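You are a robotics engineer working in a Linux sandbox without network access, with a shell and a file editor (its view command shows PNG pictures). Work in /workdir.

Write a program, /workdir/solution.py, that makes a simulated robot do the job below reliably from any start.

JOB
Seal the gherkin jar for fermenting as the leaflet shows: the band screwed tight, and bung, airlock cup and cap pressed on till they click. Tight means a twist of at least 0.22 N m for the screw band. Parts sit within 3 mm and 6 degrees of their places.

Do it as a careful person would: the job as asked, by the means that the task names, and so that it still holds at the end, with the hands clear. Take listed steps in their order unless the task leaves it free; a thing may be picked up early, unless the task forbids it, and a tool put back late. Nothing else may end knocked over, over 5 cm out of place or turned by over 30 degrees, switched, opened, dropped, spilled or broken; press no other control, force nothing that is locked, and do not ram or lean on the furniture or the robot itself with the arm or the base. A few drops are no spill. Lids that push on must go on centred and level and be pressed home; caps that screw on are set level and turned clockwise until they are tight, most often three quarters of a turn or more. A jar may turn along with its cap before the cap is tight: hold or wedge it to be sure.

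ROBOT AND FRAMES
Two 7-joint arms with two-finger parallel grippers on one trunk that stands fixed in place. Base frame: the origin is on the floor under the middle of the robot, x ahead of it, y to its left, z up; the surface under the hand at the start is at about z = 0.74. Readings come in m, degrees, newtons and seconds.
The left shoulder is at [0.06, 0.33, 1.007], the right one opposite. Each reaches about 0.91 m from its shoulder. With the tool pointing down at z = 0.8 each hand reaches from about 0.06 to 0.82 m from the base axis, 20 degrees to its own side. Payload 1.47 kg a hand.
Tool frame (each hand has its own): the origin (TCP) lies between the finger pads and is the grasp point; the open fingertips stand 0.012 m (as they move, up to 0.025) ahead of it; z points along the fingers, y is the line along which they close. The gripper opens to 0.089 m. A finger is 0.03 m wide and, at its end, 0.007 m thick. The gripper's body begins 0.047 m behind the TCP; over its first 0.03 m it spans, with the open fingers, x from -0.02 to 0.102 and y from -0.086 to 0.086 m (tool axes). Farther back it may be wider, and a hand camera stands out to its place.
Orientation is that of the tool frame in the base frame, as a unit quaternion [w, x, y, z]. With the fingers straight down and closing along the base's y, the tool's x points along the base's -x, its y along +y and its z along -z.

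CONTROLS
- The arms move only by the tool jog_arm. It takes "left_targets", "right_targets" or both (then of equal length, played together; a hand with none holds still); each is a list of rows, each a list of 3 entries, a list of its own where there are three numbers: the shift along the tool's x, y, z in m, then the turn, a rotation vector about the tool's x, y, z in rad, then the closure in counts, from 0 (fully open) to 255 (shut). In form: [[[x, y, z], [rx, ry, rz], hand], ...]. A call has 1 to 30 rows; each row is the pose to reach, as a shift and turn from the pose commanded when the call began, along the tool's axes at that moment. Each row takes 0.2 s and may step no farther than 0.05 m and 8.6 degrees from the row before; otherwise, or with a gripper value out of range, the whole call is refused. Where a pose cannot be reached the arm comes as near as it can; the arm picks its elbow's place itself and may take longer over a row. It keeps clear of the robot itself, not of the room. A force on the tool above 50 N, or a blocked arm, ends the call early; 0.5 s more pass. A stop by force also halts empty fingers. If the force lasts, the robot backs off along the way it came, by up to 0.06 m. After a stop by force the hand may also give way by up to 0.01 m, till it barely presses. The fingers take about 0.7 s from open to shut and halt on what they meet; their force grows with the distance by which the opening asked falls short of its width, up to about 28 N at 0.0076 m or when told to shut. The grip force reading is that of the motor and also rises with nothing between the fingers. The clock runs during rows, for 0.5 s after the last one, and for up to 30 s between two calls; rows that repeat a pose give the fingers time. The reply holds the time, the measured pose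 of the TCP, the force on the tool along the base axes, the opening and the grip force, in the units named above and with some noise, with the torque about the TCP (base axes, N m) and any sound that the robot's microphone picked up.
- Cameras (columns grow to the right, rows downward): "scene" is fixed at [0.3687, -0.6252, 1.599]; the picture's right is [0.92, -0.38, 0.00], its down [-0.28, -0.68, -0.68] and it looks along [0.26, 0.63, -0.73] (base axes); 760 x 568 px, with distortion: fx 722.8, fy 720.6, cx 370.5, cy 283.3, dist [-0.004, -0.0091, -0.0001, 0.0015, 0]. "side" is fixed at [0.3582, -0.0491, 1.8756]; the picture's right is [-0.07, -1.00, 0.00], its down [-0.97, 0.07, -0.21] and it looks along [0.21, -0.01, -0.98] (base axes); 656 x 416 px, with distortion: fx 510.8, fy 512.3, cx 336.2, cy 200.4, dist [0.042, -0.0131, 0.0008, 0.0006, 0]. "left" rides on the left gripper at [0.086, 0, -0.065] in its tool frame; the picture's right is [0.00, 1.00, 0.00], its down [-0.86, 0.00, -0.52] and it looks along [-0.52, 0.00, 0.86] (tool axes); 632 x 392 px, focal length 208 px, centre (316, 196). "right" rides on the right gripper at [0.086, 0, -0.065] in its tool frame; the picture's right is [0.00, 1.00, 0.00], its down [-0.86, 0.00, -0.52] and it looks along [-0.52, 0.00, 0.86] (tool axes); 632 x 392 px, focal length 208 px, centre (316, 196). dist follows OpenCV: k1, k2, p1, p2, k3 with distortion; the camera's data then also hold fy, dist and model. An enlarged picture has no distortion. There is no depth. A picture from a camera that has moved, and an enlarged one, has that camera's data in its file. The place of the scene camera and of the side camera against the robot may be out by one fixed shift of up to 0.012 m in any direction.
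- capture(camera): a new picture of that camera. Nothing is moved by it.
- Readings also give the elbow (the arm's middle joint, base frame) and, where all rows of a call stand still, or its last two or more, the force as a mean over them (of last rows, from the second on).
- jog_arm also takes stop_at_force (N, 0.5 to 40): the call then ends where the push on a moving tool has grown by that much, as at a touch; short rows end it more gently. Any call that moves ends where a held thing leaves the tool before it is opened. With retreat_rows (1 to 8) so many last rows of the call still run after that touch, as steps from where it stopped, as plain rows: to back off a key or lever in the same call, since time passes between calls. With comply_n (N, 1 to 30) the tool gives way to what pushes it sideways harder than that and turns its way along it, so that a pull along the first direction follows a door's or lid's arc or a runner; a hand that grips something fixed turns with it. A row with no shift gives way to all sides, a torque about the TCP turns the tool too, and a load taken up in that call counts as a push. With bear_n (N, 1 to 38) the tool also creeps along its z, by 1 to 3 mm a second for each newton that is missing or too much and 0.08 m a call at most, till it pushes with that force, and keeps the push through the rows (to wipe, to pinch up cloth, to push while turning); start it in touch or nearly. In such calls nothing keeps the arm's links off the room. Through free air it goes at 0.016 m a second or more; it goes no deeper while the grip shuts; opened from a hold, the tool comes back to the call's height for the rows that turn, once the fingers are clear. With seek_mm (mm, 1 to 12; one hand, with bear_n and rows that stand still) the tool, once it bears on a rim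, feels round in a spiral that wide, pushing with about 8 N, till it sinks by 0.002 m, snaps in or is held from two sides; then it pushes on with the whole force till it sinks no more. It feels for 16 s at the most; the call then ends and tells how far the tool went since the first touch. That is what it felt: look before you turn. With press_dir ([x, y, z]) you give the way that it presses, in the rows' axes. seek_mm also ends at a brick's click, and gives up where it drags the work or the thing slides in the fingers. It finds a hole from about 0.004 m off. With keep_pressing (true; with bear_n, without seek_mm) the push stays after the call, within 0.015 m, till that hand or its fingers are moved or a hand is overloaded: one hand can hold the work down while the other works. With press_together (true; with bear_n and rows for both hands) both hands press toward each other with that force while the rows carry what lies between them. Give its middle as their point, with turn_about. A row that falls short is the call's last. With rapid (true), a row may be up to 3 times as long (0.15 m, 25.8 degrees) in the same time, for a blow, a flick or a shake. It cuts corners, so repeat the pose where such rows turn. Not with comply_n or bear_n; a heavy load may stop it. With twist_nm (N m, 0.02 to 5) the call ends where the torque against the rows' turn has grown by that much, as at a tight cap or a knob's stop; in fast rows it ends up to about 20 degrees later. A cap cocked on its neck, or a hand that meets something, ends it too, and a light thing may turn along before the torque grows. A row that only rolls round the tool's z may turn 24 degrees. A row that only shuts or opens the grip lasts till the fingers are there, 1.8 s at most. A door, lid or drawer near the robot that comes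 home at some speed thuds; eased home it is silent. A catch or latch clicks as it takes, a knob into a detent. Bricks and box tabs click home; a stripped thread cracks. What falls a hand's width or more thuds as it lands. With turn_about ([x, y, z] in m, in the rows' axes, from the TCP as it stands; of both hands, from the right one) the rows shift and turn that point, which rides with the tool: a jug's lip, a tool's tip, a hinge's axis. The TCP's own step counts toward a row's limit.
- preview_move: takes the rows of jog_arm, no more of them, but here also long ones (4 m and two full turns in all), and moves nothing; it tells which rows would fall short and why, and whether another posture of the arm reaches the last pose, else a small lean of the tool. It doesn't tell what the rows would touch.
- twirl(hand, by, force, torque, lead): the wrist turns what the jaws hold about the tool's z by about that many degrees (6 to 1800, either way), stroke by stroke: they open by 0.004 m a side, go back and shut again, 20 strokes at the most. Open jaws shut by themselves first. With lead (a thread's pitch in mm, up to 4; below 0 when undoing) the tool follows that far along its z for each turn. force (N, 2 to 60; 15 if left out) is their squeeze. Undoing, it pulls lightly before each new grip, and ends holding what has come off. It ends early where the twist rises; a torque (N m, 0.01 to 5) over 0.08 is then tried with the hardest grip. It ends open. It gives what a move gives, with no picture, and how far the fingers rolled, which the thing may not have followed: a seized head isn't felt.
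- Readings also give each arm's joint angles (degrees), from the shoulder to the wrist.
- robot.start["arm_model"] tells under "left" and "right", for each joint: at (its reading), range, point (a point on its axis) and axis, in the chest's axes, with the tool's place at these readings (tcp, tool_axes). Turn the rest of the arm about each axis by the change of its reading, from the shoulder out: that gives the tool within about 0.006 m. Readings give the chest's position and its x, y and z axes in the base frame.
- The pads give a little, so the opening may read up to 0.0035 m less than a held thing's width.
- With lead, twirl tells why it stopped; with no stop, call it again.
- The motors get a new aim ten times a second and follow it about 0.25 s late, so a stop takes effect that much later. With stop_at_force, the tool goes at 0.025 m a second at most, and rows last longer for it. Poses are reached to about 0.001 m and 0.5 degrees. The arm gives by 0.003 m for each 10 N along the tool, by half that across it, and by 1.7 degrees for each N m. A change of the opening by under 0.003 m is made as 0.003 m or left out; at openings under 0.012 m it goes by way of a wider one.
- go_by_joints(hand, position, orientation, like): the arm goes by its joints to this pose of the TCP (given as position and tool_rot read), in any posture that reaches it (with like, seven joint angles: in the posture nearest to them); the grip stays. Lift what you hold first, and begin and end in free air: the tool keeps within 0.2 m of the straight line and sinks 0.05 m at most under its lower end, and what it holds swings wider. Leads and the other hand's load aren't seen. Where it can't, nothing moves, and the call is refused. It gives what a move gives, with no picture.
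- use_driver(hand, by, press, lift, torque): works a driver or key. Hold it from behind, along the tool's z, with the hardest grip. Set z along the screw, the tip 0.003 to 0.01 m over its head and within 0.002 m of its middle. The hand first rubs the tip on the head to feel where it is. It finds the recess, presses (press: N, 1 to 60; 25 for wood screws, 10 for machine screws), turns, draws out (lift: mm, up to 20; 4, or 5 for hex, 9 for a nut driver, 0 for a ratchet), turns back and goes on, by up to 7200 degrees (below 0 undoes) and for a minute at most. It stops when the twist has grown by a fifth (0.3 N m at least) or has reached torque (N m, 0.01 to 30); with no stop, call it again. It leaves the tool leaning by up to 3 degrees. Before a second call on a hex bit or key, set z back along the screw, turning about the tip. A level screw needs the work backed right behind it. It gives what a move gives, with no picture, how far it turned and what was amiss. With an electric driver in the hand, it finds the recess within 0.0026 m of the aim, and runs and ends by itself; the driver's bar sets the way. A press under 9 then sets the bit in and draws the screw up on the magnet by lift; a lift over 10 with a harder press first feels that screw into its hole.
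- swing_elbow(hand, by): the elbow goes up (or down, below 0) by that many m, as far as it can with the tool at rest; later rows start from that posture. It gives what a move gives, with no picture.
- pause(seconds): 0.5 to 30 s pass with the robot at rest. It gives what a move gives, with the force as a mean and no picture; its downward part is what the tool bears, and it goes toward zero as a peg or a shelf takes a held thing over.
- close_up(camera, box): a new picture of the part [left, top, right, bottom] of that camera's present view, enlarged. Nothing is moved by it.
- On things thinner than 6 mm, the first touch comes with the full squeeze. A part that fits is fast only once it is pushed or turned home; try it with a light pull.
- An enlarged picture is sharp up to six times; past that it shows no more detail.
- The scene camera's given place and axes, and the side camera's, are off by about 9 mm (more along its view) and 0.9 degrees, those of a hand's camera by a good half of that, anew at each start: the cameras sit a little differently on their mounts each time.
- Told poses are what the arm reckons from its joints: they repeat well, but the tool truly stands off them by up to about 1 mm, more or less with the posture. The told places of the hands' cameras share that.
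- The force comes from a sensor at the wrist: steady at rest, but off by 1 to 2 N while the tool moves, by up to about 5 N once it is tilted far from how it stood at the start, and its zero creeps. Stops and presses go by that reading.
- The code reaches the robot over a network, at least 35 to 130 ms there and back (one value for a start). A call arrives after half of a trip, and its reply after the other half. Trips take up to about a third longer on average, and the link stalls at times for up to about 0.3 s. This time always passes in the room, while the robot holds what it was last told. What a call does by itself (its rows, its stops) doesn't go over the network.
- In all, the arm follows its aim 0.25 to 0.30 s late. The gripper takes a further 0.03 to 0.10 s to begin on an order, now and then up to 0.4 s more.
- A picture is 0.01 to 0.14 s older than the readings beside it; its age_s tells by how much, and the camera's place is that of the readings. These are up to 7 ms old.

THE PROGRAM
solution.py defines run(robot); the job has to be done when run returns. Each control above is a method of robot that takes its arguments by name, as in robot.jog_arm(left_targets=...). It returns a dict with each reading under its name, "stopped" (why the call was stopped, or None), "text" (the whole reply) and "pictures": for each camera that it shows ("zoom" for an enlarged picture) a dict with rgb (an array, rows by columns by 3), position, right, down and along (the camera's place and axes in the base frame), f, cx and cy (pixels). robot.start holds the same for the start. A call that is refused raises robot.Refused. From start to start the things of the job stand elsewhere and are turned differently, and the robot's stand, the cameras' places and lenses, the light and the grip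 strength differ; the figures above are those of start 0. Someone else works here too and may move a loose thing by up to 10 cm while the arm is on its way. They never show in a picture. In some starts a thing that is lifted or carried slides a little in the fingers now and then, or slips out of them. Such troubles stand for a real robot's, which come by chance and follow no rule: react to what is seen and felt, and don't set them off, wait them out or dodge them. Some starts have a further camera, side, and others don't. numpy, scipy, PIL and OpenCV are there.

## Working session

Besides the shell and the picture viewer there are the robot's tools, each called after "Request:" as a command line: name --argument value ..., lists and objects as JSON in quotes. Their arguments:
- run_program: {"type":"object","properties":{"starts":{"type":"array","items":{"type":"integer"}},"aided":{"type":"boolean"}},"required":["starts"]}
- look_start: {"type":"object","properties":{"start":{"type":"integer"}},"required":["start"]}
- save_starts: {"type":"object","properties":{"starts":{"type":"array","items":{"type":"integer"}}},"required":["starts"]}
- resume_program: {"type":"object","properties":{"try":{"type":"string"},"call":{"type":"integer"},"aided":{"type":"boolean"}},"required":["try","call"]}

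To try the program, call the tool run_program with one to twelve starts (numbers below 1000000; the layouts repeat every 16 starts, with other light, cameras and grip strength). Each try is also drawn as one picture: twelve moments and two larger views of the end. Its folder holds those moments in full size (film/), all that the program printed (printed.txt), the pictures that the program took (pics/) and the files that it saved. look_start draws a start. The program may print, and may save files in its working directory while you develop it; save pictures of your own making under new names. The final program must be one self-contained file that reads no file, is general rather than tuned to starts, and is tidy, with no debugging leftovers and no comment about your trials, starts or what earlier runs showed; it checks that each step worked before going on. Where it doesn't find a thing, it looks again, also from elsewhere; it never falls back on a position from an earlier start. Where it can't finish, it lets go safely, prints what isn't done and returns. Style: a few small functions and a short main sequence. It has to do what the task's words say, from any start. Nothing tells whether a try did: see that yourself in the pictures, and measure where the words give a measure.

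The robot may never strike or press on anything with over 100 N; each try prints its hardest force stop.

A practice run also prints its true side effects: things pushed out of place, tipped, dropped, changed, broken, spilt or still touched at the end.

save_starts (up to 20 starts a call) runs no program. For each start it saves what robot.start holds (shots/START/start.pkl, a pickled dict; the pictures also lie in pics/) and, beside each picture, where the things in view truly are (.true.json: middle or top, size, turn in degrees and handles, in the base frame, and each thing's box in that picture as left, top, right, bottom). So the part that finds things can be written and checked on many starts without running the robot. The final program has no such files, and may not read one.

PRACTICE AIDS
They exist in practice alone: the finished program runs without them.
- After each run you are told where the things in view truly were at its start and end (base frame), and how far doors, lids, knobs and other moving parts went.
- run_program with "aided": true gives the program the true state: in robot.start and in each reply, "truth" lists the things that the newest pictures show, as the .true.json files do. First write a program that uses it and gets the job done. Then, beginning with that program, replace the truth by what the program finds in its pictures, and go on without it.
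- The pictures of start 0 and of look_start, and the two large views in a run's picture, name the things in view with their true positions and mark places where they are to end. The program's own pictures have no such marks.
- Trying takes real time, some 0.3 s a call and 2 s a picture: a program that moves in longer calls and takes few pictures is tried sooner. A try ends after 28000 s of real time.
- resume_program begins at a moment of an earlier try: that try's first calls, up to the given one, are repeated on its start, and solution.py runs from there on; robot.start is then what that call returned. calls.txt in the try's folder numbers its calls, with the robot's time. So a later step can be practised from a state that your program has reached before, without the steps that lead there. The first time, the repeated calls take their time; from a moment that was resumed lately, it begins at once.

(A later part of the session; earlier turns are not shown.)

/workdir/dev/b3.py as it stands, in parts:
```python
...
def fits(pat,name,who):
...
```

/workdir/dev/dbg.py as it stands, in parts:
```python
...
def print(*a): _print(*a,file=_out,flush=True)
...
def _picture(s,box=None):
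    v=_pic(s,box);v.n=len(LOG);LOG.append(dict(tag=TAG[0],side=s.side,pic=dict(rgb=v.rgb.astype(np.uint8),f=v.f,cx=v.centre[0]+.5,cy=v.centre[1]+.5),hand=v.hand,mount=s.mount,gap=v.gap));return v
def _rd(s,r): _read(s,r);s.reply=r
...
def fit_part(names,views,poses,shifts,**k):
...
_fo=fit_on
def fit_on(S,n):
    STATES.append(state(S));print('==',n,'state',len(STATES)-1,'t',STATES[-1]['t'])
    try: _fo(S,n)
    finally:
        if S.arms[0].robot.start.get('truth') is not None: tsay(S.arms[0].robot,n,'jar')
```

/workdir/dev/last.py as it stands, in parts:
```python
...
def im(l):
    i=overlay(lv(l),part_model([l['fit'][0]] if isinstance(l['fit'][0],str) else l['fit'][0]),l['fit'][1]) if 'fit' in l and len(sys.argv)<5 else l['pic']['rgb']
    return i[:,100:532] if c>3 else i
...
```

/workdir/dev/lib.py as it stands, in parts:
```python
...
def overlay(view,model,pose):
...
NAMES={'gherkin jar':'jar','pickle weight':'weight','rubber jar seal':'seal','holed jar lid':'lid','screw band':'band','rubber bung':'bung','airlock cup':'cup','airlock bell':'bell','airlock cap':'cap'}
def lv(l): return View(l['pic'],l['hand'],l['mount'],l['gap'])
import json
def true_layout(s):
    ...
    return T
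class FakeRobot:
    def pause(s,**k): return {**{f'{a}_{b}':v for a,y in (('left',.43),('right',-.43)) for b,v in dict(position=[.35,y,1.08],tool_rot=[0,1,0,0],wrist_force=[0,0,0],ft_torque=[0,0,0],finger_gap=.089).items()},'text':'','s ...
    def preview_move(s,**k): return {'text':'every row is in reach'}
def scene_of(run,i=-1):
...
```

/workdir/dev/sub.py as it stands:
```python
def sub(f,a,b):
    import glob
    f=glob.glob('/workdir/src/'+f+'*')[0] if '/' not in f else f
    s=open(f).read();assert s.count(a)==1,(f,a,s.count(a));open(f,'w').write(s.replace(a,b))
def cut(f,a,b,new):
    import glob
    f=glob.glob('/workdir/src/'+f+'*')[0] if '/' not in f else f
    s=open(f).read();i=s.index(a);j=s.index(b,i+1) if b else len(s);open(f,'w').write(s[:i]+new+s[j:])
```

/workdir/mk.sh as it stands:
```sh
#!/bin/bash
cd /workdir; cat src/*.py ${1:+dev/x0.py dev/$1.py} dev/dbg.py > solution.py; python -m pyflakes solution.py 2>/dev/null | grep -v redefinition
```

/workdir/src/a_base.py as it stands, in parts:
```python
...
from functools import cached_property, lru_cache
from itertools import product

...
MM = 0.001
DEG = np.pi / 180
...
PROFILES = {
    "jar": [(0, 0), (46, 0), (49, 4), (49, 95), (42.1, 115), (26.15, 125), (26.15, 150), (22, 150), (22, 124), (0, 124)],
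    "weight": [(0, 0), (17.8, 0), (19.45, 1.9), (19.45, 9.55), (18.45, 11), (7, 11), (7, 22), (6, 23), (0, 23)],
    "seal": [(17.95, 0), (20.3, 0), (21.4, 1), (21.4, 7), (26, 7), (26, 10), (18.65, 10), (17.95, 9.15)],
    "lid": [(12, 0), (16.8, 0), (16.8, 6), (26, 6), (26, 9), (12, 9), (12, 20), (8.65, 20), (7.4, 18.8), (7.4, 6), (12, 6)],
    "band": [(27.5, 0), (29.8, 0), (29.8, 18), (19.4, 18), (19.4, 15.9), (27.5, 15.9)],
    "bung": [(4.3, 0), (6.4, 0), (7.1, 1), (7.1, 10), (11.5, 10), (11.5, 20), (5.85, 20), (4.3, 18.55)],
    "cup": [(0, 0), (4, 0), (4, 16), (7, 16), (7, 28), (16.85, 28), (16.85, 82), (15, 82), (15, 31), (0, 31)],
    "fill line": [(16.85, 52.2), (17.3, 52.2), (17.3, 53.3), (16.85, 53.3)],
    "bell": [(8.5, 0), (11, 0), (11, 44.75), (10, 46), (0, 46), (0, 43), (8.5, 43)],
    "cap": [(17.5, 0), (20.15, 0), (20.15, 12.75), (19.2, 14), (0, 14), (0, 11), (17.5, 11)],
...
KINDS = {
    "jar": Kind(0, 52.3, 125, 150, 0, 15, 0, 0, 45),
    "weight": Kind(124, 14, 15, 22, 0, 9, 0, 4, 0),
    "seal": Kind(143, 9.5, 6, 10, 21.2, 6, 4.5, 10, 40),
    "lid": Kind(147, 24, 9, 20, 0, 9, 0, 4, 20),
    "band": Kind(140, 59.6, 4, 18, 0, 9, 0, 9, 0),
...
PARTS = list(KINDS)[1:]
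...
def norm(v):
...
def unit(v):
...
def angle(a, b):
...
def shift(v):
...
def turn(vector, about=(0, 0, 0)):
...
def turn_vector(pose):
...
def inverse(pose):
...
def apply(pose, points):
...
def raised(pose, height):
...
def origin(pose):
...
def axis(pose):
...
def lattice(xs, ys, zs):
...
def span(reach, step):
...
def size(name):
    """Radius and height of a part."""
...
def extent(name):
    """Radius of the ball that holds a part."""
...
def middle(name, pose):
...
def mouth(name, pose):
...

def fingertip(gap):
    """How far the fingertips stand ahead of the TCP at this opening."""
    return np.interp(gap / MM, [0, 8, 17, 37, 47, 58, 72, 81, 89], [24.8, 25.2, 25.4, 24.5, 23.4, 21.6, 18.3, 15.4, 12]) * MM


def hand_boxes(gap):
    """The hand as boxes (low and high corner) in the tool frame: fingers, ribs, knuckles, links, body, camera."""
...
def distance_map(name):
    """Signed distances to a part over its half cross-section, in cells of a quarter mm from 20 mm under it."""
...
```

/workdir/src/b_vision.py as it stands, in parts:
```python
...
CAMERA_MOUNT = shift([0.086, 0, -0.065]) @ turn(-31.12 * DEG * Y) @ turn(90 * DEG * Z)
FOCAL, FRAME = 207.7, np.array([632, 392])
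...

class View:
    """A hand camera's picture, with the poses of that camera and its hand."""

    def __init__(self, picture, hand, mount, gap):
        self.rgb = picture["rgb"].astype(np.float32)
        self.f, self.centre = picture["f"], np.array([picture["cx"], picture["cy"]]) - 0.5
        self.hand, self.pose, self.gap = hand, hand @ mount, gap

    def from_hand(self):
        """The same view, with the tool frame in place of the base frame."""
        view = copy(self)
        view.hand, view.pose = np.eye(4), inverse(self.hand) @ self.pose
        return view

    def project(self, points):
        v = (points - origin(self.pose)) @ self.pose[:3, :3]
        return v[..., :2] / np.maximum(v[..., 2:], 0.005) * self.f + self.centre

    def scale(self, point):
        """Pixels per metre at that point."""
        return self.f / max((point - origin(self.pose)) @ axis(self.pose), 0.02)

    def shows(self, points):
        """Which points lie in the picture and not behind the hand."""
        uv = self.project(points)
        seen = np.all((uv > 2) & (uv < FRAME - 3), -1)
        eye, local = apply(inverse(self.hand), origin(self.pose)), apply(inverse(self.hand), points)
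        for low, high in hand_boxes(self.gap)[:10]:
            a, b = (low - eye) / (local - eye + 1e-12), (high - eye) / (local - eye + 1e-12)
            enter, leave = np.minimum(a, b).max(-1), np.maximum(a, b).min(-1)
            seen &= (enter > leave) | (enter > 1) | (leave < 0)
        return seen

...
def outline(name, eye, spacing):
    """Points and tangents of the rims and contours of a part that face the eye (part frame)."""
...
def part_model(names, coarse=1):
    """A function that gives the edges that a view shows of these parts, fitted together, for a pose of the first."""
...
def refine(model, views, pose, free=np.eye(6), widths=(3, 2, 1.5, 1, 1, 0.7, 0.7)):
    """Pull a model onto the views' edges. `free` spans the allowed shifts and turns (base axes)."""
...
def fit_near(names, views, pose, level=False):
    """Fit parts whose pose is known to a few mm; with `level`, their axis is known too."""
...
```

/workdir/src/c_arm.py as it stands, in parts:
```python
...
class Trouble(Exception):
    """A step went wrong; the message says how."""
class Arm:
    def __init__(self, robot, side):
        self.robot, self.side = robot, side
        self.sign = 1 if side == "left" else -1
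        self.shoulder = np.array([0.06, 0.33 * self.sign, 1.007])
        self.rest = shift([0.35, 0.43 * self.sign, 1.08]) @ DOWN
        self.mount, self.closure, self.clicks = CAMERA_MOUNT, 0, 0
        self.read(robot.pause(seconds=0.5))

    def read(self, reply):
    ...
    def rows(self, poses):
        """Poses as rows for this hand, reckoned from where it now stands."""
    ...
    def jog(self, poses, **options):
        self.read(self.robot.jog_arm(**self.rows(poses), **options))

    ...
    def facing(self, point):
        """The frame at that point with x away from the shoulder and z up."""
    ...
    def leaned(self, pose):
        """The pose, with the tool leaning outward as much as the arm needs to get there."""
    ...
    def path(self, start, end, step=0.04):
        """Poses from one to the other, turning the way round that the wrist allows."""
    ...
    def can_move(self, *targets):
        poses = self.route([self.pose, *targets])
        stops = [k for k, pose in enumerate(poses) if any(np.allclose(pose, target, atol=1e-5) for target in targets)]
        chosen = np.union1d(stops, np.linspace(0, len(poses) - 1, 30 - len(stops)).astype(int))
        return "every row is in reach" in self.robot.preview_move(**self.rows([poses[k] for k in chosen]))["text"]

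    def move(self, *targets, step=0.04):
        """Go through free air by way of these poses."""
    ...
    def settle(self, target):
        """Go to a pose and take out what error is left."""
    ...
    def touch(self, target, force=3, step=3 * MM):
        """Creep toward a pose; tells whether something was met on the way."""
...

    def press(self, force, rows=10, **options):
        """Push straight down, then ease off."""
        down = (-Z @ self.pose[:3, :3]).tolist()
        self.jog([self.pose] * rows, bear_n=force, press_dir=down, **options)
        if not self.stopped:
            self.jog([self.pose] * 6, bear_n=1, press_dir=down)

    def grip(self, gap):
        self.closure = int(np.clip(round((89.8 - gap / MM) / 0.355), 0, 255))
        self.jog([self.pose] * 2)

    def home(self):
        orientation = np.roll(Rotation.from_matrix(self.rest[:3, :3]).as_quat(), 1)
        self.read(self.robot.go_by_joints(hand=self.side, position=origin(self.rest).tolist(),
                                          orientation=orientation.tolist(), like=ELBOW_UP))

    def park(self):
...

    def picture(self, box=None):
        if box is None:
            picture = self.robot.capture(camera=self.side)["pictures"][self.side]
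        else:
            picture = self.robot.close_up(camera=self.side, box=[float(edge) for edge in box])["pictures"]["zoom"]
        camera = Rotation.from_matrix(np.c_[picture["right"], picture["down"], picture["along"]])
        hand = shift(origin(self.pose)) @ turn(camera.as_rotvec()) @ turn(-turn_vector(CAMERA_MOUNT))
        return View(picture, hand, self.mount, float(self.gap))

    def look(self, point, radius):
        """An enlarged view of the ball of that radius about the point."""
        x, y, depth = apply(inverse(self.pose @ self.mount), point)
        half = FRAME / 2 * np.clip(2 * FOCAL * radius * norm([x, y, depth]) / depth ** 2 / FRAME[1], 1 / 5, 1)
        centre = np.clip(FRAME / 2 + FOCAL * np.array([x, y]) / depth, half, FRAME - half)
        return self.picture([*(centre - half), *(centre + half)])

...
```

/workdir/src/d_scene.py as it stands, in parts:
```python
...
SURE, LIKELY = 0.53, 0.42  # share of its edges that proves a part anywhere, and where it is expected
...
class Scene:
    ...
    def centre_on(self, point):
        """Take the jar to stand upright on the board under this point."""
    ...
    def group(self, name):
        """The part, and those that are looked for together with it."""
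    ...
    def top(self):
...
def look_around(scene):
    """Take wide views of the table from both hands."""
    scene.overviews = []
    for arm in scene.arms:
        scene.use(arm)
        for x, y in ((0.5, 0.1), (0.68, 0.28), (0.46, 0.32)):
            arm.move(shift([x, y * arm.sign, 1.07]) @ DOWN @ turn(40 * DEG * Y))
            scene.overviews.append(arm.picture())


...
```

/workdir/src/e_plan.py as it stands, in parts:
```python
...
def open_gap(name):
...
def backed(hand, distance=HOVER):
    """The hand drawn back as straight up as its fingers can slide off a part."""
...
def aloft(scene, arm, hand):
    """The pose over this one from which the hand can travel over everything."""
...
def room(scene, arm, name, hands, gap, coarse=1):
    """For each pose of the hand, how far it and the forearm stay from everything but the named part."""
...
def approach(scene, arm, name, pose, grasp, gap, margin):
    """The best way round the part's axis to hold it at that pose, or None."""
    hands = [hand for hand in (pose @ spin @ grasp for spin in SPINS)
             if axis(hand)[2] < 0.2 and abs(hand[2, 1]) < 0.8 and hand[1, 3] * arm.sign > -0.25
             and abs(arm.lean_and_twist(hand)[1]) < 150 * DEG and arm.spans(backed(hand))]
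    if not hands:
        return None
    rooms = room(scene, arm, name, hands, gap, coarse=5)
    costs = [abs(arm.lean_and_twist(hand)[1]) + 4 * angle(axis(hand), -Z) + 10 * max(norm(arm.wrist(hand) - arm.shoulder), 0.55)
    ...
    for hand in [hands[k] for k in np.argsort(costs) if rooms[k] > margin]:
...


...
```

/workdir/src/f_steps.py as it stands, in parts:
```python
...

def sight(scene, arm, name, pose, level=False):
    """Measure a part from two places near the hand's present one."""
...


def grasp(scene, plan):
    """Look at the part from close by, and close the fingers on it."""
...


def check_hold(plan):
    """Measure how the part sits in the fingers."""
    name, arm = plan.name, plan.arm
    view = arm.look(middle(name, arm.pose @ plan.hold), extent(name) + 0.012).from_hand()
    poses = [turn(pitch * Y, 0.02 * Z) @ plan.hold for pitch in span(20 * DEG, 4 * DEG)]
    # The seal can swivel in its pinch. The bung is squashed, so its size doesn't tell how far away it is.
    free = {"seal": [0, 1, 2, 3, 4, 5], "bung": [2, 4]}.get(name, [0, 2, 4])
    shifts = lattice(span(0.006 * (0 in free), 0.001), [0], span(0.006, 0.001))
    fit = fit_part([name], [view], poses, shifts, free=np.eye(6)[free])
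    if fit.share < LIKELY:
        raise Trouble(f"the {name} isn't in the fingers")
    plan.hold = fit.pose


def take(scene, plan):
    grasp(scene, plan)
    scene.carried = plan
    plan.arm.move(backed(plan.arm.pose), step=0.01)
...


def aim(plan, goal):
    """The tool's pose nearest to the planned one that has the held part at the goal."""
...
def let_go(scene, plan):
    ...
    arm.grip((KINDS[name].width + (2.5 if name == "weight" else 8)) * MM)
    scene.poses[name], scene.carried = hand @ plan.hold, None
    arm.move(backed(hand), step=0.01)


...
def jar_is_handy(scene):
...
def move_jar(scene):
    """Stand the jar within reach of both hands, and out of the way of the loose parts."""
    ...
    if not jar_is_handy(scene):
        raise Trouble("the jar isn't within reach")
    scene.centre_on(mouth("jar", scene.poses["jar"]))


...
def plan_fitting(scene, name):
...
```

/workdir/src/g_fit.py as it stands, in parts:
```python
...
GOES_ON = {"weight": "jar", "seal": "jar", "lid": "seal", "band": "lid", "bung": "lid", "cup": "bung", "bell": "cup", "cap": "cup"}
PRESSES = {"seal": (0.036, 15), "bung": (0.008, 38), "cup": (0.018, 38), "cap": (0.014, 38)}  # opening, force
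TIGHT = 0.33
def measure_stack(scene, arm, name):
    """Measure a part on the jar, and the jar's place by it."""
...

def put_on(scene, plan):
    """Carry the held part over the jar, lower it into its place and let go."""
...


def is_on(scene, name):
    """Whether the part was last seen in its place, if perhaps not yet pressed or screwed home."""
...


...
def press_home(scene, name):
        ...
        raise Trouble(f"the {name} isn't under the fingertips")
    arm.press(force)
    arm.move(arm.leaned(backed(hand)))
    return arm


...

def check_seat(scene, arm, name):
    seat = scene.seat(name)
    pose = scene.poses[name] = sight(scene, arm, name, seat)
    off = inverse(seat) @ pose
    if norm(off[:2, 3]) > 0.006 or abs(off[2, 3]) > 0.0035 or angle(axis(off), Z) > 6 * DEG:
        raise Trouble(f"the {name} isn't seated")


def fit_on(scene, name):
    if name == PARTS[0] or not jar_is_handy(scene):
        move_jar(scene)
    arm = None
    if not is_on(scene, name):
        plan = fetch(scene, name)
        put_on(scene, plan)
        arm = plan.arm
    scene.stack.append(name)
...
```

View /workdir/pics/m.png

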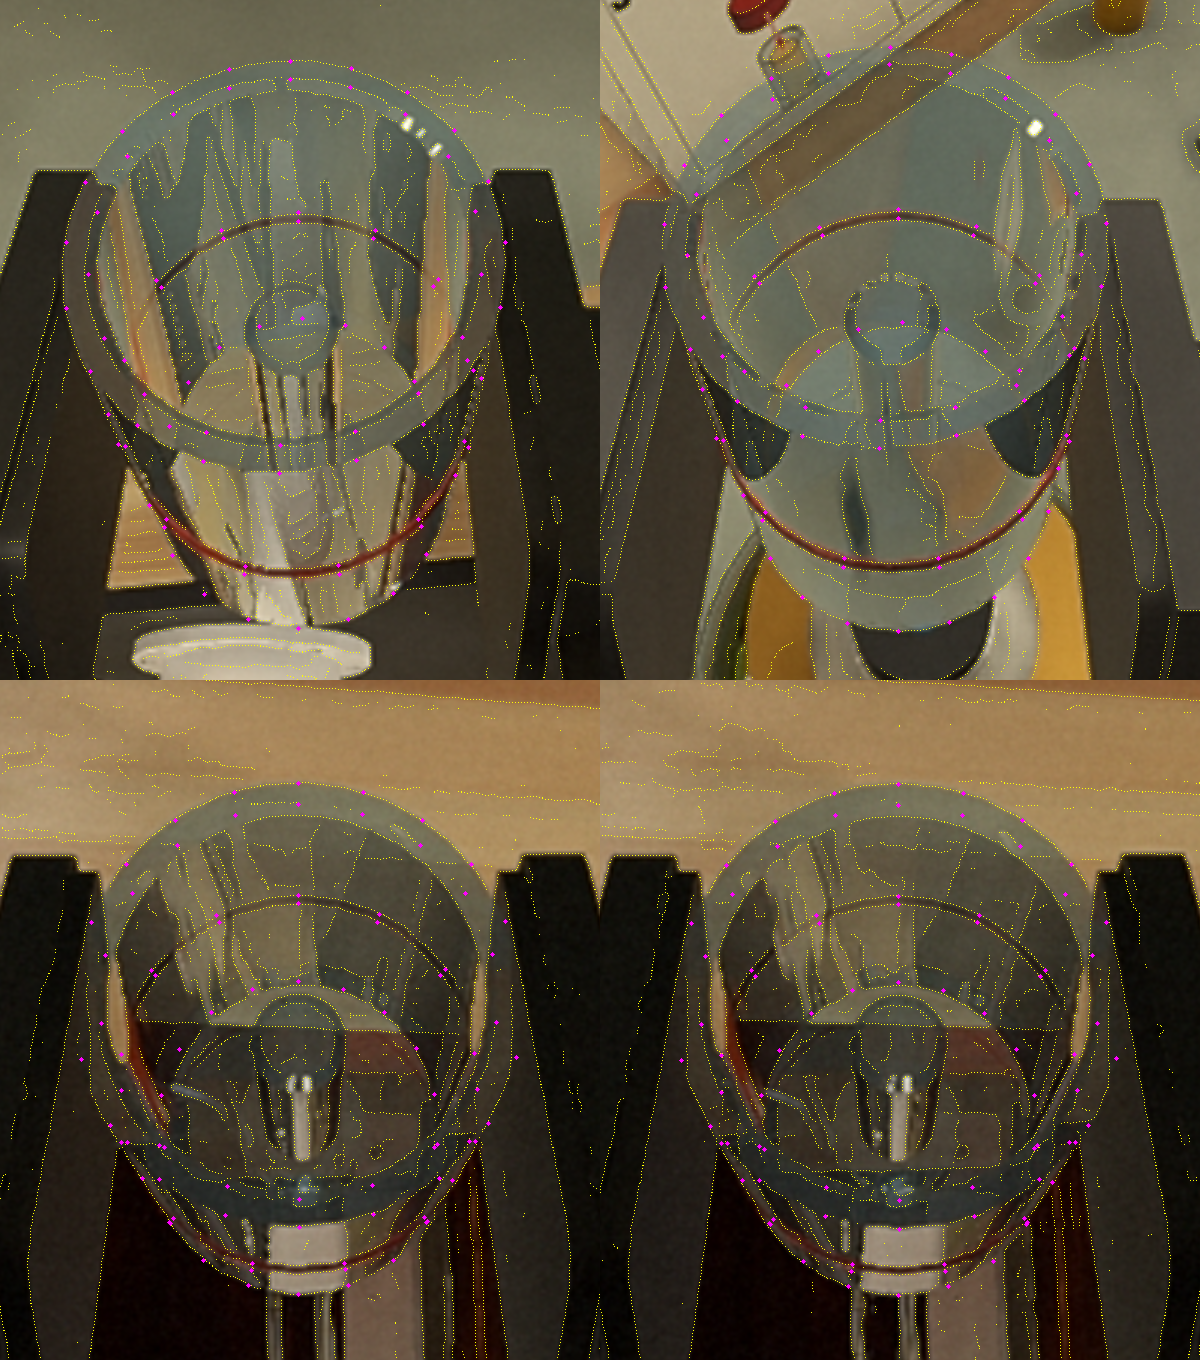

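```bash
cd /workdir && cat > /tmp/v.py <<'E'
import sys;sys.path.insert(0,'/workdir/dev')
from b3 import *
D=list(fits('026*','cup','check_hold'));E=list(fits('026*','cup','sight'))
def ev(ri=14.3,ro=16.85,fl=31,lo=52.2,hi=53.3,rr=17.3,top=82):
    PROFILES['cup']=[(0,0),(4,0),(4,16),(7,16),(7,28),(ro,28),(ro,top),(ri,top),(ri,fl),(0,fl)];PROFILES['fill line']=[(16.85,lo),(rr,lo),(rr,hi),(16.85,hi)];distance_map.cache_clear()
    a=[refine(part_model(n,.5),V,f['poses'][len(f['poses'])//2],np.eye(6)[[0,1,2,4]]).share for r,f,n,V in D[::2]]
    b=[refine(part_model(n,.5),V,f['pose']).share for r,f,n,V in E[::2]]
    return round(np.mean(a),3),round(np.mean(b),3)
for k,vs in dict(ri=(13.8,14,14.3,14.6,15),ro=(16.5,16.7,17),fl=(30,30.5,31.5,32),lo=(51.7,52,52.5),hi=(53,53.6),rr=(17,17.15,17.5)).items():
    print(k,[(v,*map(float,ev(**{k:v}))) for v in vs])
E
python /tmp/v.py
```

```text
ri [(13.8, 0.625, 0.654), (14, 0.672, 0.66), (14.3, 0.739, 0.676), (14.6, 0.691, 0.672), (15, 0.629, 0.666)]
ro [(16.5, 0.63, 0.636), (16.7, 0.684, 0.67), (17, 0.744, 0.662)]
fl [(30, 0.72, 0.676), (30.5, 0.735, 0.676), (31.5, 0.737, 0.676), (32, 0.733, 0.676)]
lo [(51.7, 0.737, 0.676), (52, 0.74, 0.678), (52.5, 0.733, 0.669)]
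hi [(53, 0.734, 0.682), (53.6, 0.736, 0.665)]
rr [(17, 0.72, 0.676), (17.15, 0.738, 0.676), (17.5, 0.718, 0.663)]
```

```bash
cd /workdir && cut -c1-200 runs/026_start33/out.txt | tail -42; python dev/last.py 026_33 92,95,48,51,170,178 3
```

```text
1166 press<put_on left -0.2 l [551.  -64.3 994.8] F [4.2 4.4 7.5] T [-0.16 -0.39 -0.27] gap 0.0339 23.8 ['the left tool went since the first touch: [-0.0082, 0.0, -0.0001]']
   TRUE [('cup', [0.561, -0.077, 0.97], -153.0, 5), ('jar', [0.576, -0.071, 0.829], 84.0, 0)]
cup: the cup doesn't go into its place
1177 touch<set_down left 4.3 l [611.3  53.8 788.4] F [-0.1  0.5  0.7] T [-0.07  0.03  0.03] gap 0.0339 23.5 ['stopped in row 10 (left hand): touch']
  #156 find jar [576.  -68.8 830.8] d [3.2 6.  1.8] tilt 0.3 da 0.3 sh 0.74 1.4s
  #158 find cup [591.   57.6 770.1] d [ 1.3 -1.6 -0.9] tilt 88.8 da 0.6 sh 0.77 0.4s
== cup state 13 t 1201.3
PLAN cup [ 0.576 -0.069  0.917] left pitch 70 hold [-53.3  -0.   37.9] lean/twist [(21, 3), (70, -2)] 0.2s
  #160 sight cup [591.5  58.9 771.1] d [0.4 1.3 1.1] tilt 89.1 da 0.5 sh 0.75 0.4s
1220 grip l [612.6  54.1 788.6] F [ 0.   0.6 -0.2] T [-0.07  0.02  0.03] gap 0.0339 25.5 []
  #162 check_hold cup [-14.9   0.   24.1] d [-0.2  0.   0.2] tilt 109.6 da 0.4 sh 0.72 0.1s
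  #163 sight bung [570.2 -74.6 910.9] d [ -5.4  -5.7 -11.8] tilt 0.3 da 0.0 sh 0.60 0.2s
  #165 check_hold cup [-15.   0.  24.] d [-0.1  0.  -0. ] tilt 109.4 da 0.3 sh 0.69 0.1s
1238 touch<put_on left 18.8 l [557.  -63.2 994.9] F [0.2 2.6 0.3] T [-0.18 -0.03 -0.31] gap 0.0339 25.1 ['stopped in row 7 (left hand): touch']
1247 press<put_on left -15.7 l [562.8 -59.3 979.2] F [0.1 2.7 1.5] T [-0.17 -0.02 -0.32] gap 0.0339 24.1 ['the left tool went since the first touch: [0.0059, 0.0042, -0.0155]', 'stopped in row 2 (left
1270 touch<press_home left 5.9 r [ 577.6  -71.6 1023.3] F [-0.3 -0.4  0.2] T [ 0.08 -0.01  0.  ] gap 0.0189 0.2 ['stopped in row 11 (right hand): touch']
1273 press<press_home left -1.8 r [ 578.6  -69.3 1021.5] F [-6.2 -2.3 37.3] T [-0.19  0.61 -0.04] gap 0.0173 3.2 ['heard: snap']
1275 press<press_home left 0.6 r [ 577.6  -71.1 1022.1] F [-0.9 -0.7  0.7] T [0.04 0.   0.  ] gap 0.0184 0.0 ['stopped in row 6 (right hand): the held thing left the tool']
  #166 sight cup [577.1 -68.6 957.3] d [-0.2  3.1  1.3] tilt 0.5 da 0.5 sh 0.75 0.3s
   TRUE [('cup', [0.576, -0.07, 0.956], -152.0, 0), ('jar', [0.576, -0.071, 0.829], 85.0, 0)]
== bell state 14 t 1281.2
PLAN bell [ 0.577 -0.072  0.946] right pitch 0 hold [ 0.  -0.  62.2] lean/twist [(1, 26), (0, 3)] 3.7s
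  #168 sight bell [ 720.2 -288.8  777.4] d [-1.4 -0.1 -0.4] tilt 0.3 da 0.3 sh 0.98 0.3s
1302 grip r [ 719.8 -289.2  816.3] F [-0.3 -0.3 -0.1] T [ 0.03 -0.01  0.  ] gap 0.0216 20.1 []
  #170 check_hold bell [-0.5 -0.  39.7] d [-0.5  0.   0.5] tilt 179.8 da 0.2 sh 0.97 0.1s
  #171 sight cup [576.9 -68.6 956.8] d [-0.5  3.1  0.8] tilt 0.1 da 0.1 sh 0.75 0.3s
  #173 check_hold bell [-0.3 -0.  39.4] d [ 0.2  0.  -0.3] tilt 179.8 da 0.0 sh 0.98 0.1s
  #174 sight bell [578.5 -68.  969.9] d [1.5 0.6 0.9] tilt 0.5 da 0.5 sh 0.91 0.3s
   TRUE [('bell', [0.578, -0.07, 0.969], 18.0, 0), ('jar', [0.576, -0.071, 0.829], 85.0, 0)]
== cap state 15 t 1332.3
PLAN cap [ 0.577 -0.069  0.986] right pitch 0 hold [ 0.  -0.  25.1] lean/twist [(1, -5), (0, 3)] 0.2s
  #176 sight cap [ 538.2 -338.6  761.8] d [-1.2 -0.1  0.1] tilt 1.1 da 0.5 sh 0.97 0.3s
1350 grip r [ 537.7 -338.3  780. ] F [ 0.1 -0.3 -0.2] T [ 0.04  0.03 -0.01] gap 0.0403 25.3 []
  #178 check_hold cap [-0.8  0.  19.1] d [-0.8  0.   0.9] tilt 179.2 da 0.8 sh 0.99 0.1s
  #179 sight cup [576.5 -68.6 956.9] d [-0.4  0.1  0.9] tilt 0.2 da 0.2 sh 0.76 0.3s
  #181 check_hold cap [-0.8  0.  19. ] d [ 0.   0.  -0.1] tilt 179.1 da 0.1 sh 0.98 0.1s
1369 touch<put_on left 3.4 r [ 577.   -68.6 1013.4] F [-0.4 -0.1  0.2] T [-0.01 -0.03 -0.01] gap 0.0403 24.9 ['stopped in row 19 (right hand): touch']
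1381 touch<press_home left 5.7 r [ 576.3  -68.7 1026. ] F [-0.6 -0.2  0.4] T [ 0.   -0.03  0.  ] gap 0.0144 0.0 ['stopped in row 12 (right hand): touch']
1384 press<press_home left -1.7 r [ 577.7  -68.1 1024.3] F [-7.3 -4.7 38.1] T [-0.41  0.67  0.  ] gap 0.0109 2.0 ['heard: snap']
  #182 sight cap [576.9 -68.4 994. ] d [0.5 0.5 1. ] tilt 1.2 da 1.2 sh 0.96 0.4s
   TRUE [('cap', [0.576, -0.07, 0.993], -58.0, 0), ('jar', [0.576, -0.071, 0.829], 85.0, 0)]
The jar is sealed.
```

View /workdir/pics/m.png

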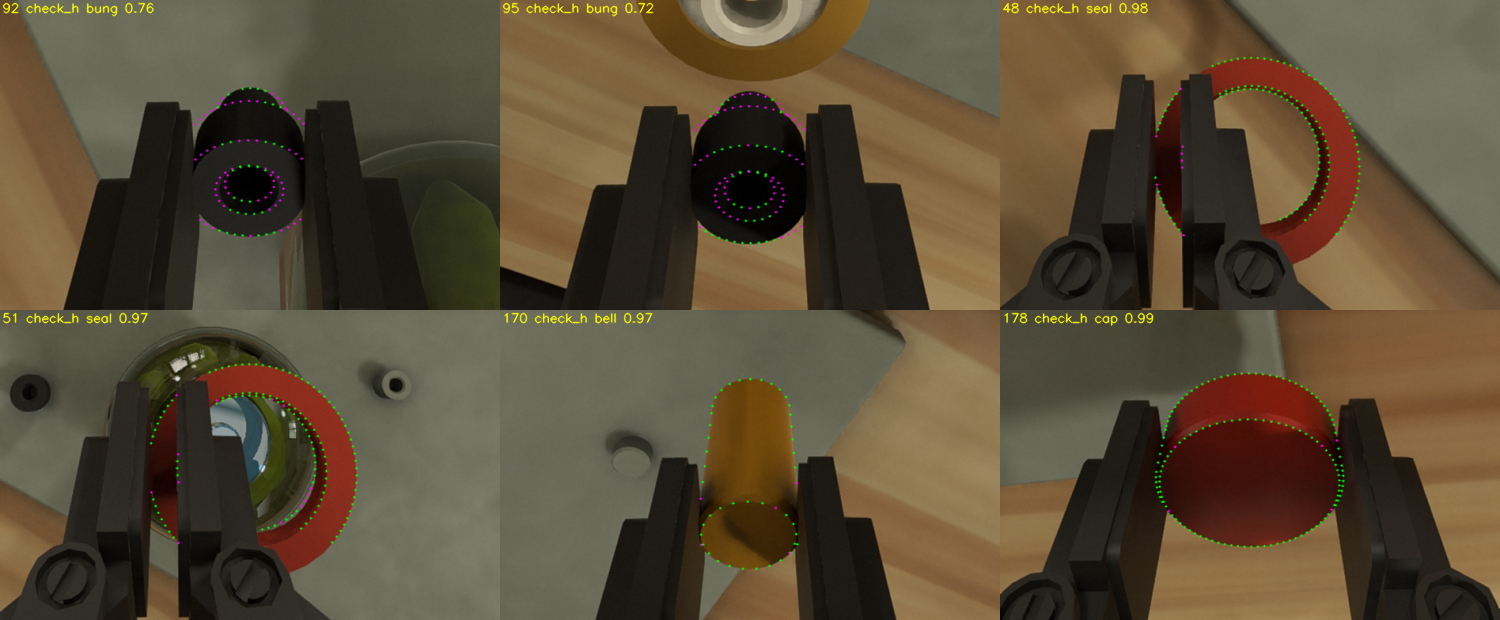

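```bash
cd /workdir && python - <<'E'
import sys;sys.path.insert(0,'dev')
from sub import *
cut('a_','    "cup": [(0, 0)','    "bell": [','''    "cup": [(0, 0), (4, 0), (4, 16), (7, 16), (7, 28), (16.9, 28), (16.9, 82), (14.3, 82), (14.3, 31), (0, 31)],
    "fill line": [(16.9, 52), (17.25, 52), (17.25, 53.1), (16.9, 53.1)],
''')
sub('a_','from itertools import product','from itertools import combinations, product')
sub('a_','''def fingertip(gap):''','''def bounds(name, pose):
    """Low and high corner of the box that holds a part."""
    radius, height = size(name)
    half = abs(axis(pose)) * height / 2 + np.sqrt(np.maximum(1 - axis(pose) ** 2, 0)) * radius
    return np.array([middle(name, pose) - half, middle(name, pose) + half])


def fingertip(gap):''')
cut('b_','class View:','    def project','''class View:
    """What a hand's camera sees from a pose of that hand. `load` lists boxes around what the hand holds."""

    def __init__(self, hand, mount, gap, load=()):
        self.hand, self.pose, self.gap, self.load = hand, hand @ mount, gap, load
        self.rgb, self.f, self.centre = None, FOCAL, FRAME / 2

    def from_hand(self):
        """The same view of what the hand holds, with the tool frame in place of the base frame."""
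        view = copy(self)
        view.hand, view.pose, view.load = np.eye(4), inverse(self.hand) @ self.pose, ()
        return view

''')
sub('b_','for low, high in hand_boxes(self.gap)[:10]:','for low, high in (*hand_boxes(self.gap)[:10], *self.load):')
sub('c_','''        self.mount, self.closure, self.clicks = CAMERA_MOUNT, 0, 0
        self.read(robot.pause(seconds=0.5))
''','''        self.mount, self.closure, self.clicks, self.load = CAMERA_MOUNT, 0, 0, ()
        self.read(self.call("pause", seconds=0.5))

    def call(self, control, **arguments):
        try:
            return getattr(self.robot, control)(**arguments)
        except self.robot.Refused as refusal:
            raise Trouble(f"{control} was refused ({refusal})") from None
''')
sub('c_','self.read(self.robot.jog_arm(**self.rows(poses), **options))','self.read(self.call("jog_arm", **self.rows(poses), **options))')
sub('c_','self.robot.preview_move(**self','self.call("preview_move", **self')
sub('c_','''self.read(self.robot.go_by_joints(hand=self.side, position=origin(self.rest).tolist(),
                                          orientation=''','''self.read(self.call("go_by_joints", hand=self.side, position=origin(self.rest).tolist(),
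                            orientation=''')
cut('c_','    def picture(self','    def look(','''    def view(self, hand):
        return View(hand, self.mount, float(self.gap), self.load)

    def picture(self, box=None):
        if box is None:
            picture = self.call("capture", camera=self.side)["pictures"][self.side]
        else:
            picture = self.call("close_up", camera=self.side, box=[float(edge) for edge in box])["pictures"]["zoom"]
        camera = Rotation.from_matrix(np.c_[picture["right"], picture["down"], picture["along"]])
        view = self.view(shift(origin(self.pose)) @ turn(camera.as_rotvec()) @ turn(-turn_vector(CAMERA_MOUNT)))
        view.rgb, view.f, view.centre = picture["rgb"].astype(np.float32), picture["f"], np.r_[picture["cx"], picture["cy"]] - 0.5
        return view

''')
sub('e_','< 150 * DEG','< 135 * DEG')
cut('f_','def sight(','def grasp(','''def vantage_points(scene, arm, name, pose):
    """Two poses near the hand's present one that show a part well, and from well apart."""
    hand, point, spots = arm.pose, middle(name, pose), []
    level = turn(np.arctan2(hand[1, 1], hand[0, 1]) * Z)
    for step in apply(level, lattice([0, -0.05, 0.05, -0.09, 0.09], span(0.05, 0.05), [0])):
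        spot = arm.leaned(shift(step) @ hand)
        if not step.any() or room(scene, arm, None, arm.path(hand, spot, 0.03), round(float(arm.gap), 3), 2).min() > 4 * MM:
            view = arm.view(spot)
            edges = apply(pose, outline(name, apply(inverse(pose), origin(view.pose)), 4 * MM)[0])
            spots.append((spot, min(view.shows(edges).mean(), 0.95) ** 2 - norm(step), unit(origin(view.pose) - point)))
    pairs = sorted(combinations(spots, 2), key=lambda two: -two[0][1] * two[1][1] * min(angle(two[0][2], two[1][2]), 30 * DEG))
    return next(([a[0], b[0]] for a, b in pairs[:12] if arm.can_move(a[0], hand, b[0])), [hand])


def sight(scene, arm, name, pose, level=False):
    """Measure a part from close by."""
    hand, views = arm.pose, []
    for spot in vantage_points(scene, arm, name, pose):
        arm.move(hand, spot)
        views.append(arm.look(middle(name, pose), extent(name) + 0.01))
    arm.move(hand)
    fit = fit_near(scene.group(name), views, pose, level)
    if fit.share < LIKELY:
        raise Trouble(f"the {name} isn't where it should be")
    return fit.pose


''')
cut('f_','def check_hold(','def take(','''def check_hold(plan):
    """Measure how the part sits in the fingers."""
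    name, arm = plan.name, plan.arm
    view = arm.look(middle(name, arm.pose @ plan.hold), extent(name) + 0.012).from_hand()
    if name == "bung":  # It is squashed, so its size doesn't tell how far from the camera it is.
        across = unit(np.cross(middle(name, plan.hold) - origin(view.pose), Y))
        fit = fit_part([name], [view], [plan.hold], np.outer(span(0.006, MM), across), free=np.r_[across, 0, 0, 0][None])
    else:
        poses = [turn(pitch * Y, 0.02 * Z) @ plan.hold for pitch in span(20 * DEG, 4 * DEG)]
        free = np.eye(6) if name == "seal" else np.eye(6)[[0, 1, 2, 4]]
        fit = fit_part([name], [view], poses, lattice(span(0.008, MM), [0], span(0.008, MM)), free=free)
    if fit.share < LIKELY:
        raise Trouble(f"the {name} isn't in the fingers")
    plan.hold, arm.load = fit.pose, [bounds(name, fit.pose)]


''')
sub('f_','scene.poses[name], scene.carried = hand @ plan.hold, None','scene.poses[name], scene.carried, arm.load = hand @ plan.hold, None, ()')
cut('c_','    def press(self','    def grip(','''    def press(self, force, rows=10, **options):
        """Push down, then ease off. The arm gives way outward under a load, so the push leans inward."""
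        down = (unit(-Z - 0.25 * self.facing(origin(self.pose))[:3, 0]) @ self.pose[:3, :3]).tolist()
        self.jog([self.pose] * rows, bear_n=force, press_dir=down, **options)
        if not self.stopped:
            self.jog([self.pose] * 6, bear_n=1, press_dir=down)

''')
sub('g_','"seal": (0.036, 15)','"seal": (0.036, 35)')
cut('g_','def put_on(','def is_on(','''def lower_in(scene, plan, hover):
    """Measure the jar and the held part, and lower that into its place; tells whether it went in."""
    name, arm, kind = plan.name, plan.arm, KINDS[plan.name]
    measure_stack(scene, arm, GOES_ON[name])
    check_hold(plan)
    home = aim(plan, scene.seat(name))
    arm.settle(raised(home, hover))
    arm.touch(raised(home, (kind.drop - 2) * MM), force=2, step=MM)
    if name in ("lid", "band", "bung", "cup", "cap") and arm.pose[2, 3] - home[2, 3] > (kind.proud - 2) * MM:
        arm.press(10, rows=2, seek_mm=4)
    return arm.pose[2, 3] - home[2, 3] < max(kind.proud, kind.drop + 3) * MM


def put_on(scene, plan):
    """Carry the held part over the jar, and leave it in its place."""
    name, arm = plan.name, plan.arm
    hover = scene.top() - scene.seat(name)[2, 3] + 0.006
    arm.move(aloft(scene, arm, plan.put))
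    for _ in range(3):
        arm.move(arm.leaned(raised(plan.put, hover + 0.035)))
        if lower_in(scene, plan, hover):
            if name not in ("weight", "seal", "bell"):
                scene.centre_on(origin(arm.pose @ plan.hold))
            return let_go(scene, plan)
        arm.move(raised(arm.pose, 0.02))
    raise Trouble(f"the {name} doesn't go into its place")


''')
cut('g_','def check_seat(','def fit_on(','''def check_seat(scene, arm, name):
    seat = scene.seat(name)
    pose = scene.poses[name] = sight(scene, arm, name, seat)
    if abs(pose[2, 3] - seat[2, 3]) > 0.0035 or angle(axis(pose), Z) > 6 * DEG:
        raise Trouble(f"the {name} isn't seated")
    if name not in ("weight", "bell"):
        scene.centre_on(middle(name, pose))


''')
sub('g_','''    if name == PARTS[0] or not jar_is_handy(scene):
        move_jar(scene)
''','''    if name == PARTS[0] or not jar_is_handy(scene):
        move_jar(scene)
    scene.centre_on(mouth("jar", scene.poses["jar"]))
''')
sub('f_','''        raise Trouble("the jar isn't within reach")
    scene.centre_on(mouth("jar", scene.poses["jar"]))
''','''        raise Trouble("the jar isn't within reach")
''')
sub('g_','''    for arm in scene.arms:
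        arm.park()
''','''    for arm in scene.arms:
        arm.load = ()
        arm.park()
''')
sub('dev/lib.py',"def lv(l): return View(l['pic'],l['hand'],l['mount'],l['gap'])","def lv(l):\n    v=View(l['hand'],l['mount'],l['gap'],l.get('load',()));p=l['pic'];v.rgb,v.f,v.centre=p['rgb'].astype(np.float32),p['f'],np.r_[p['cx'],p['cy']]-.5;return v")
sub('dev/lib.py',"class FakeRobot:\n","class FakeRobot:\n    Refused=KeyError\n")
sub('dev/dbg.py',"mount=s.mount,gap=v.gap))","mount=s.mount,gap=v.gap,load=v.load))")
sub('dev/last.py',"i=overlay(lv(l),","i=overlay(lv(dict(l,load=()) if 'check_h' in l['tag'] else l),")
E
./mk.sh; python - <<'E'
import sys;sys.path.insert(0,'/workdir/dev')
from lib import *
S=scene_of('026_33',8);p=plan_fitting(S,'cup');A=p.arm;A.gap=np.array(.034);A.load=[bounds('cup',p.hold)];A.pose=raised(p.put,S.top()-S.seat('cup')[2,3]+.041)
t=time.time();r=vantage_points(S,A,'bung',S.seat('bung'));print([(origin(s)-origin(A.pose),len(part_model(['bung'])(A.view(s),S.seat('bung'))[0])) for s in r],time.time()-t)
for i,n,m in ((6,'bung','lid'),(5,'band','lid'),(3,'lid','seal'),(1,'seal','jar'),(15,'cap','cup'),(14,'bell','cup')):
  S=scene_of('026_33',i);p=plan_fitting(S,n);A=p.arm;A.gap=np.array(open_gap(n));A.pose=backed(p.take);r=vantage_points(S,A,n,S.poses[n]);print(n,[(origin(s)-origin(A.pose),len(part_model([n])(A.view(s),S.poses[n])[0])) for s in r])
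  A.gap=np.array(KINDS[n].width*MM);A.load=[bounds(n,p.hold)];A.pose=raised(p.put,S.top()-S.seat(n)[2,3]+.041)
  t=time.time();r=vantage_points(S,A,m,S.seat(m));print('  ',[(origin(s)-origin(A.pose),len(part_model([m])(A.view(s),S.seat(m))[0])) for s in r],time.time()-t)
E
```

```text
[(array([-0.0883,  0.0529,  0.    ]), 130), (array([ 0.0017, -0.1029,  0.    ]), 129)] 0.045464515686035156
bung [(array([0., 0., 0.]), 129), (array([-0.0973, -0.0336,  0.    ]), 132)]
   [(array([-0.025 ,  0.0433,  0.    ]), 227), (array([ 0.025 , -0.0433,  0.    ]), 226)] 0.04871058464050293
band [(array([0., 0., 0.]), 239), (array([0.0156, 0.0886, 0.    ]), 243)]
   [(array([-0.0383,  0.0321,  0.    ]), 213), (array([0.0578, 0.0689, 0.    ]), 229)] 0.051039934158325195
lid [(array([0., 0., 0.]), 225), (array([0.0017, 0.1029, 0.    ]), 230)]
   [(array([-0.0383,  0.0321,  0.    ]), 246), (array([0.0579, 0.0689, 0.    ]), 262)] 0.04403519630432129
seal [(array([-0.0383,  0.0322,  0.    ]), 259), (array([ 0.0061, -0.0704,  0.    ]), 251)]
   [(array([-0.0883,  0.0529,  0.    ]), 62), (array([ 0.0017, -0.1029,  0.    ]), 67)] 0.04817652702331543
cap [(array([0., 0., 0.]), 144), (array([0.009 , 0.0896, 0.    ]), 141)]
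   [(array([-0.0683,  0.0183,  0.    ]), 83), (array([ 0.025 , -0.0433,  0.    ]), 80)] 0.05483818054199219
bell [(array([-0.025 ,  0.0433,  0.    ]), 54), (array([ 0.025 , -0.0433,  0.    ]), 54)]
   [(array([-0.025 ,  0.0433,  0.    ]), 83), (array([ 0.045 , -0.0779,  0.    ]), 81)] 0.04930400848388672
```

```bash
cd /workdir && python - <<'E'
import sys;sys.path.insert(0,'dev')
from sub import *
sub('g_','''    arm.press(force)
    arm.move(arm.leaned(backed(hand)))''','''    arm.press(force)
    if name != "seal" and not any(other.clicks for other in scene.arms):
        arm.press(force, rows=30)
    arm.move(arm.leaned(backed(hand)))''')
sub('g_','''    if not is_on(scene, name):
        plan''','''    if not is_on(scene, name):
        for other in scene.arms:
            other.clicks = 0
        plan''')
E
./mk.sh
```

```text
(no output)
```

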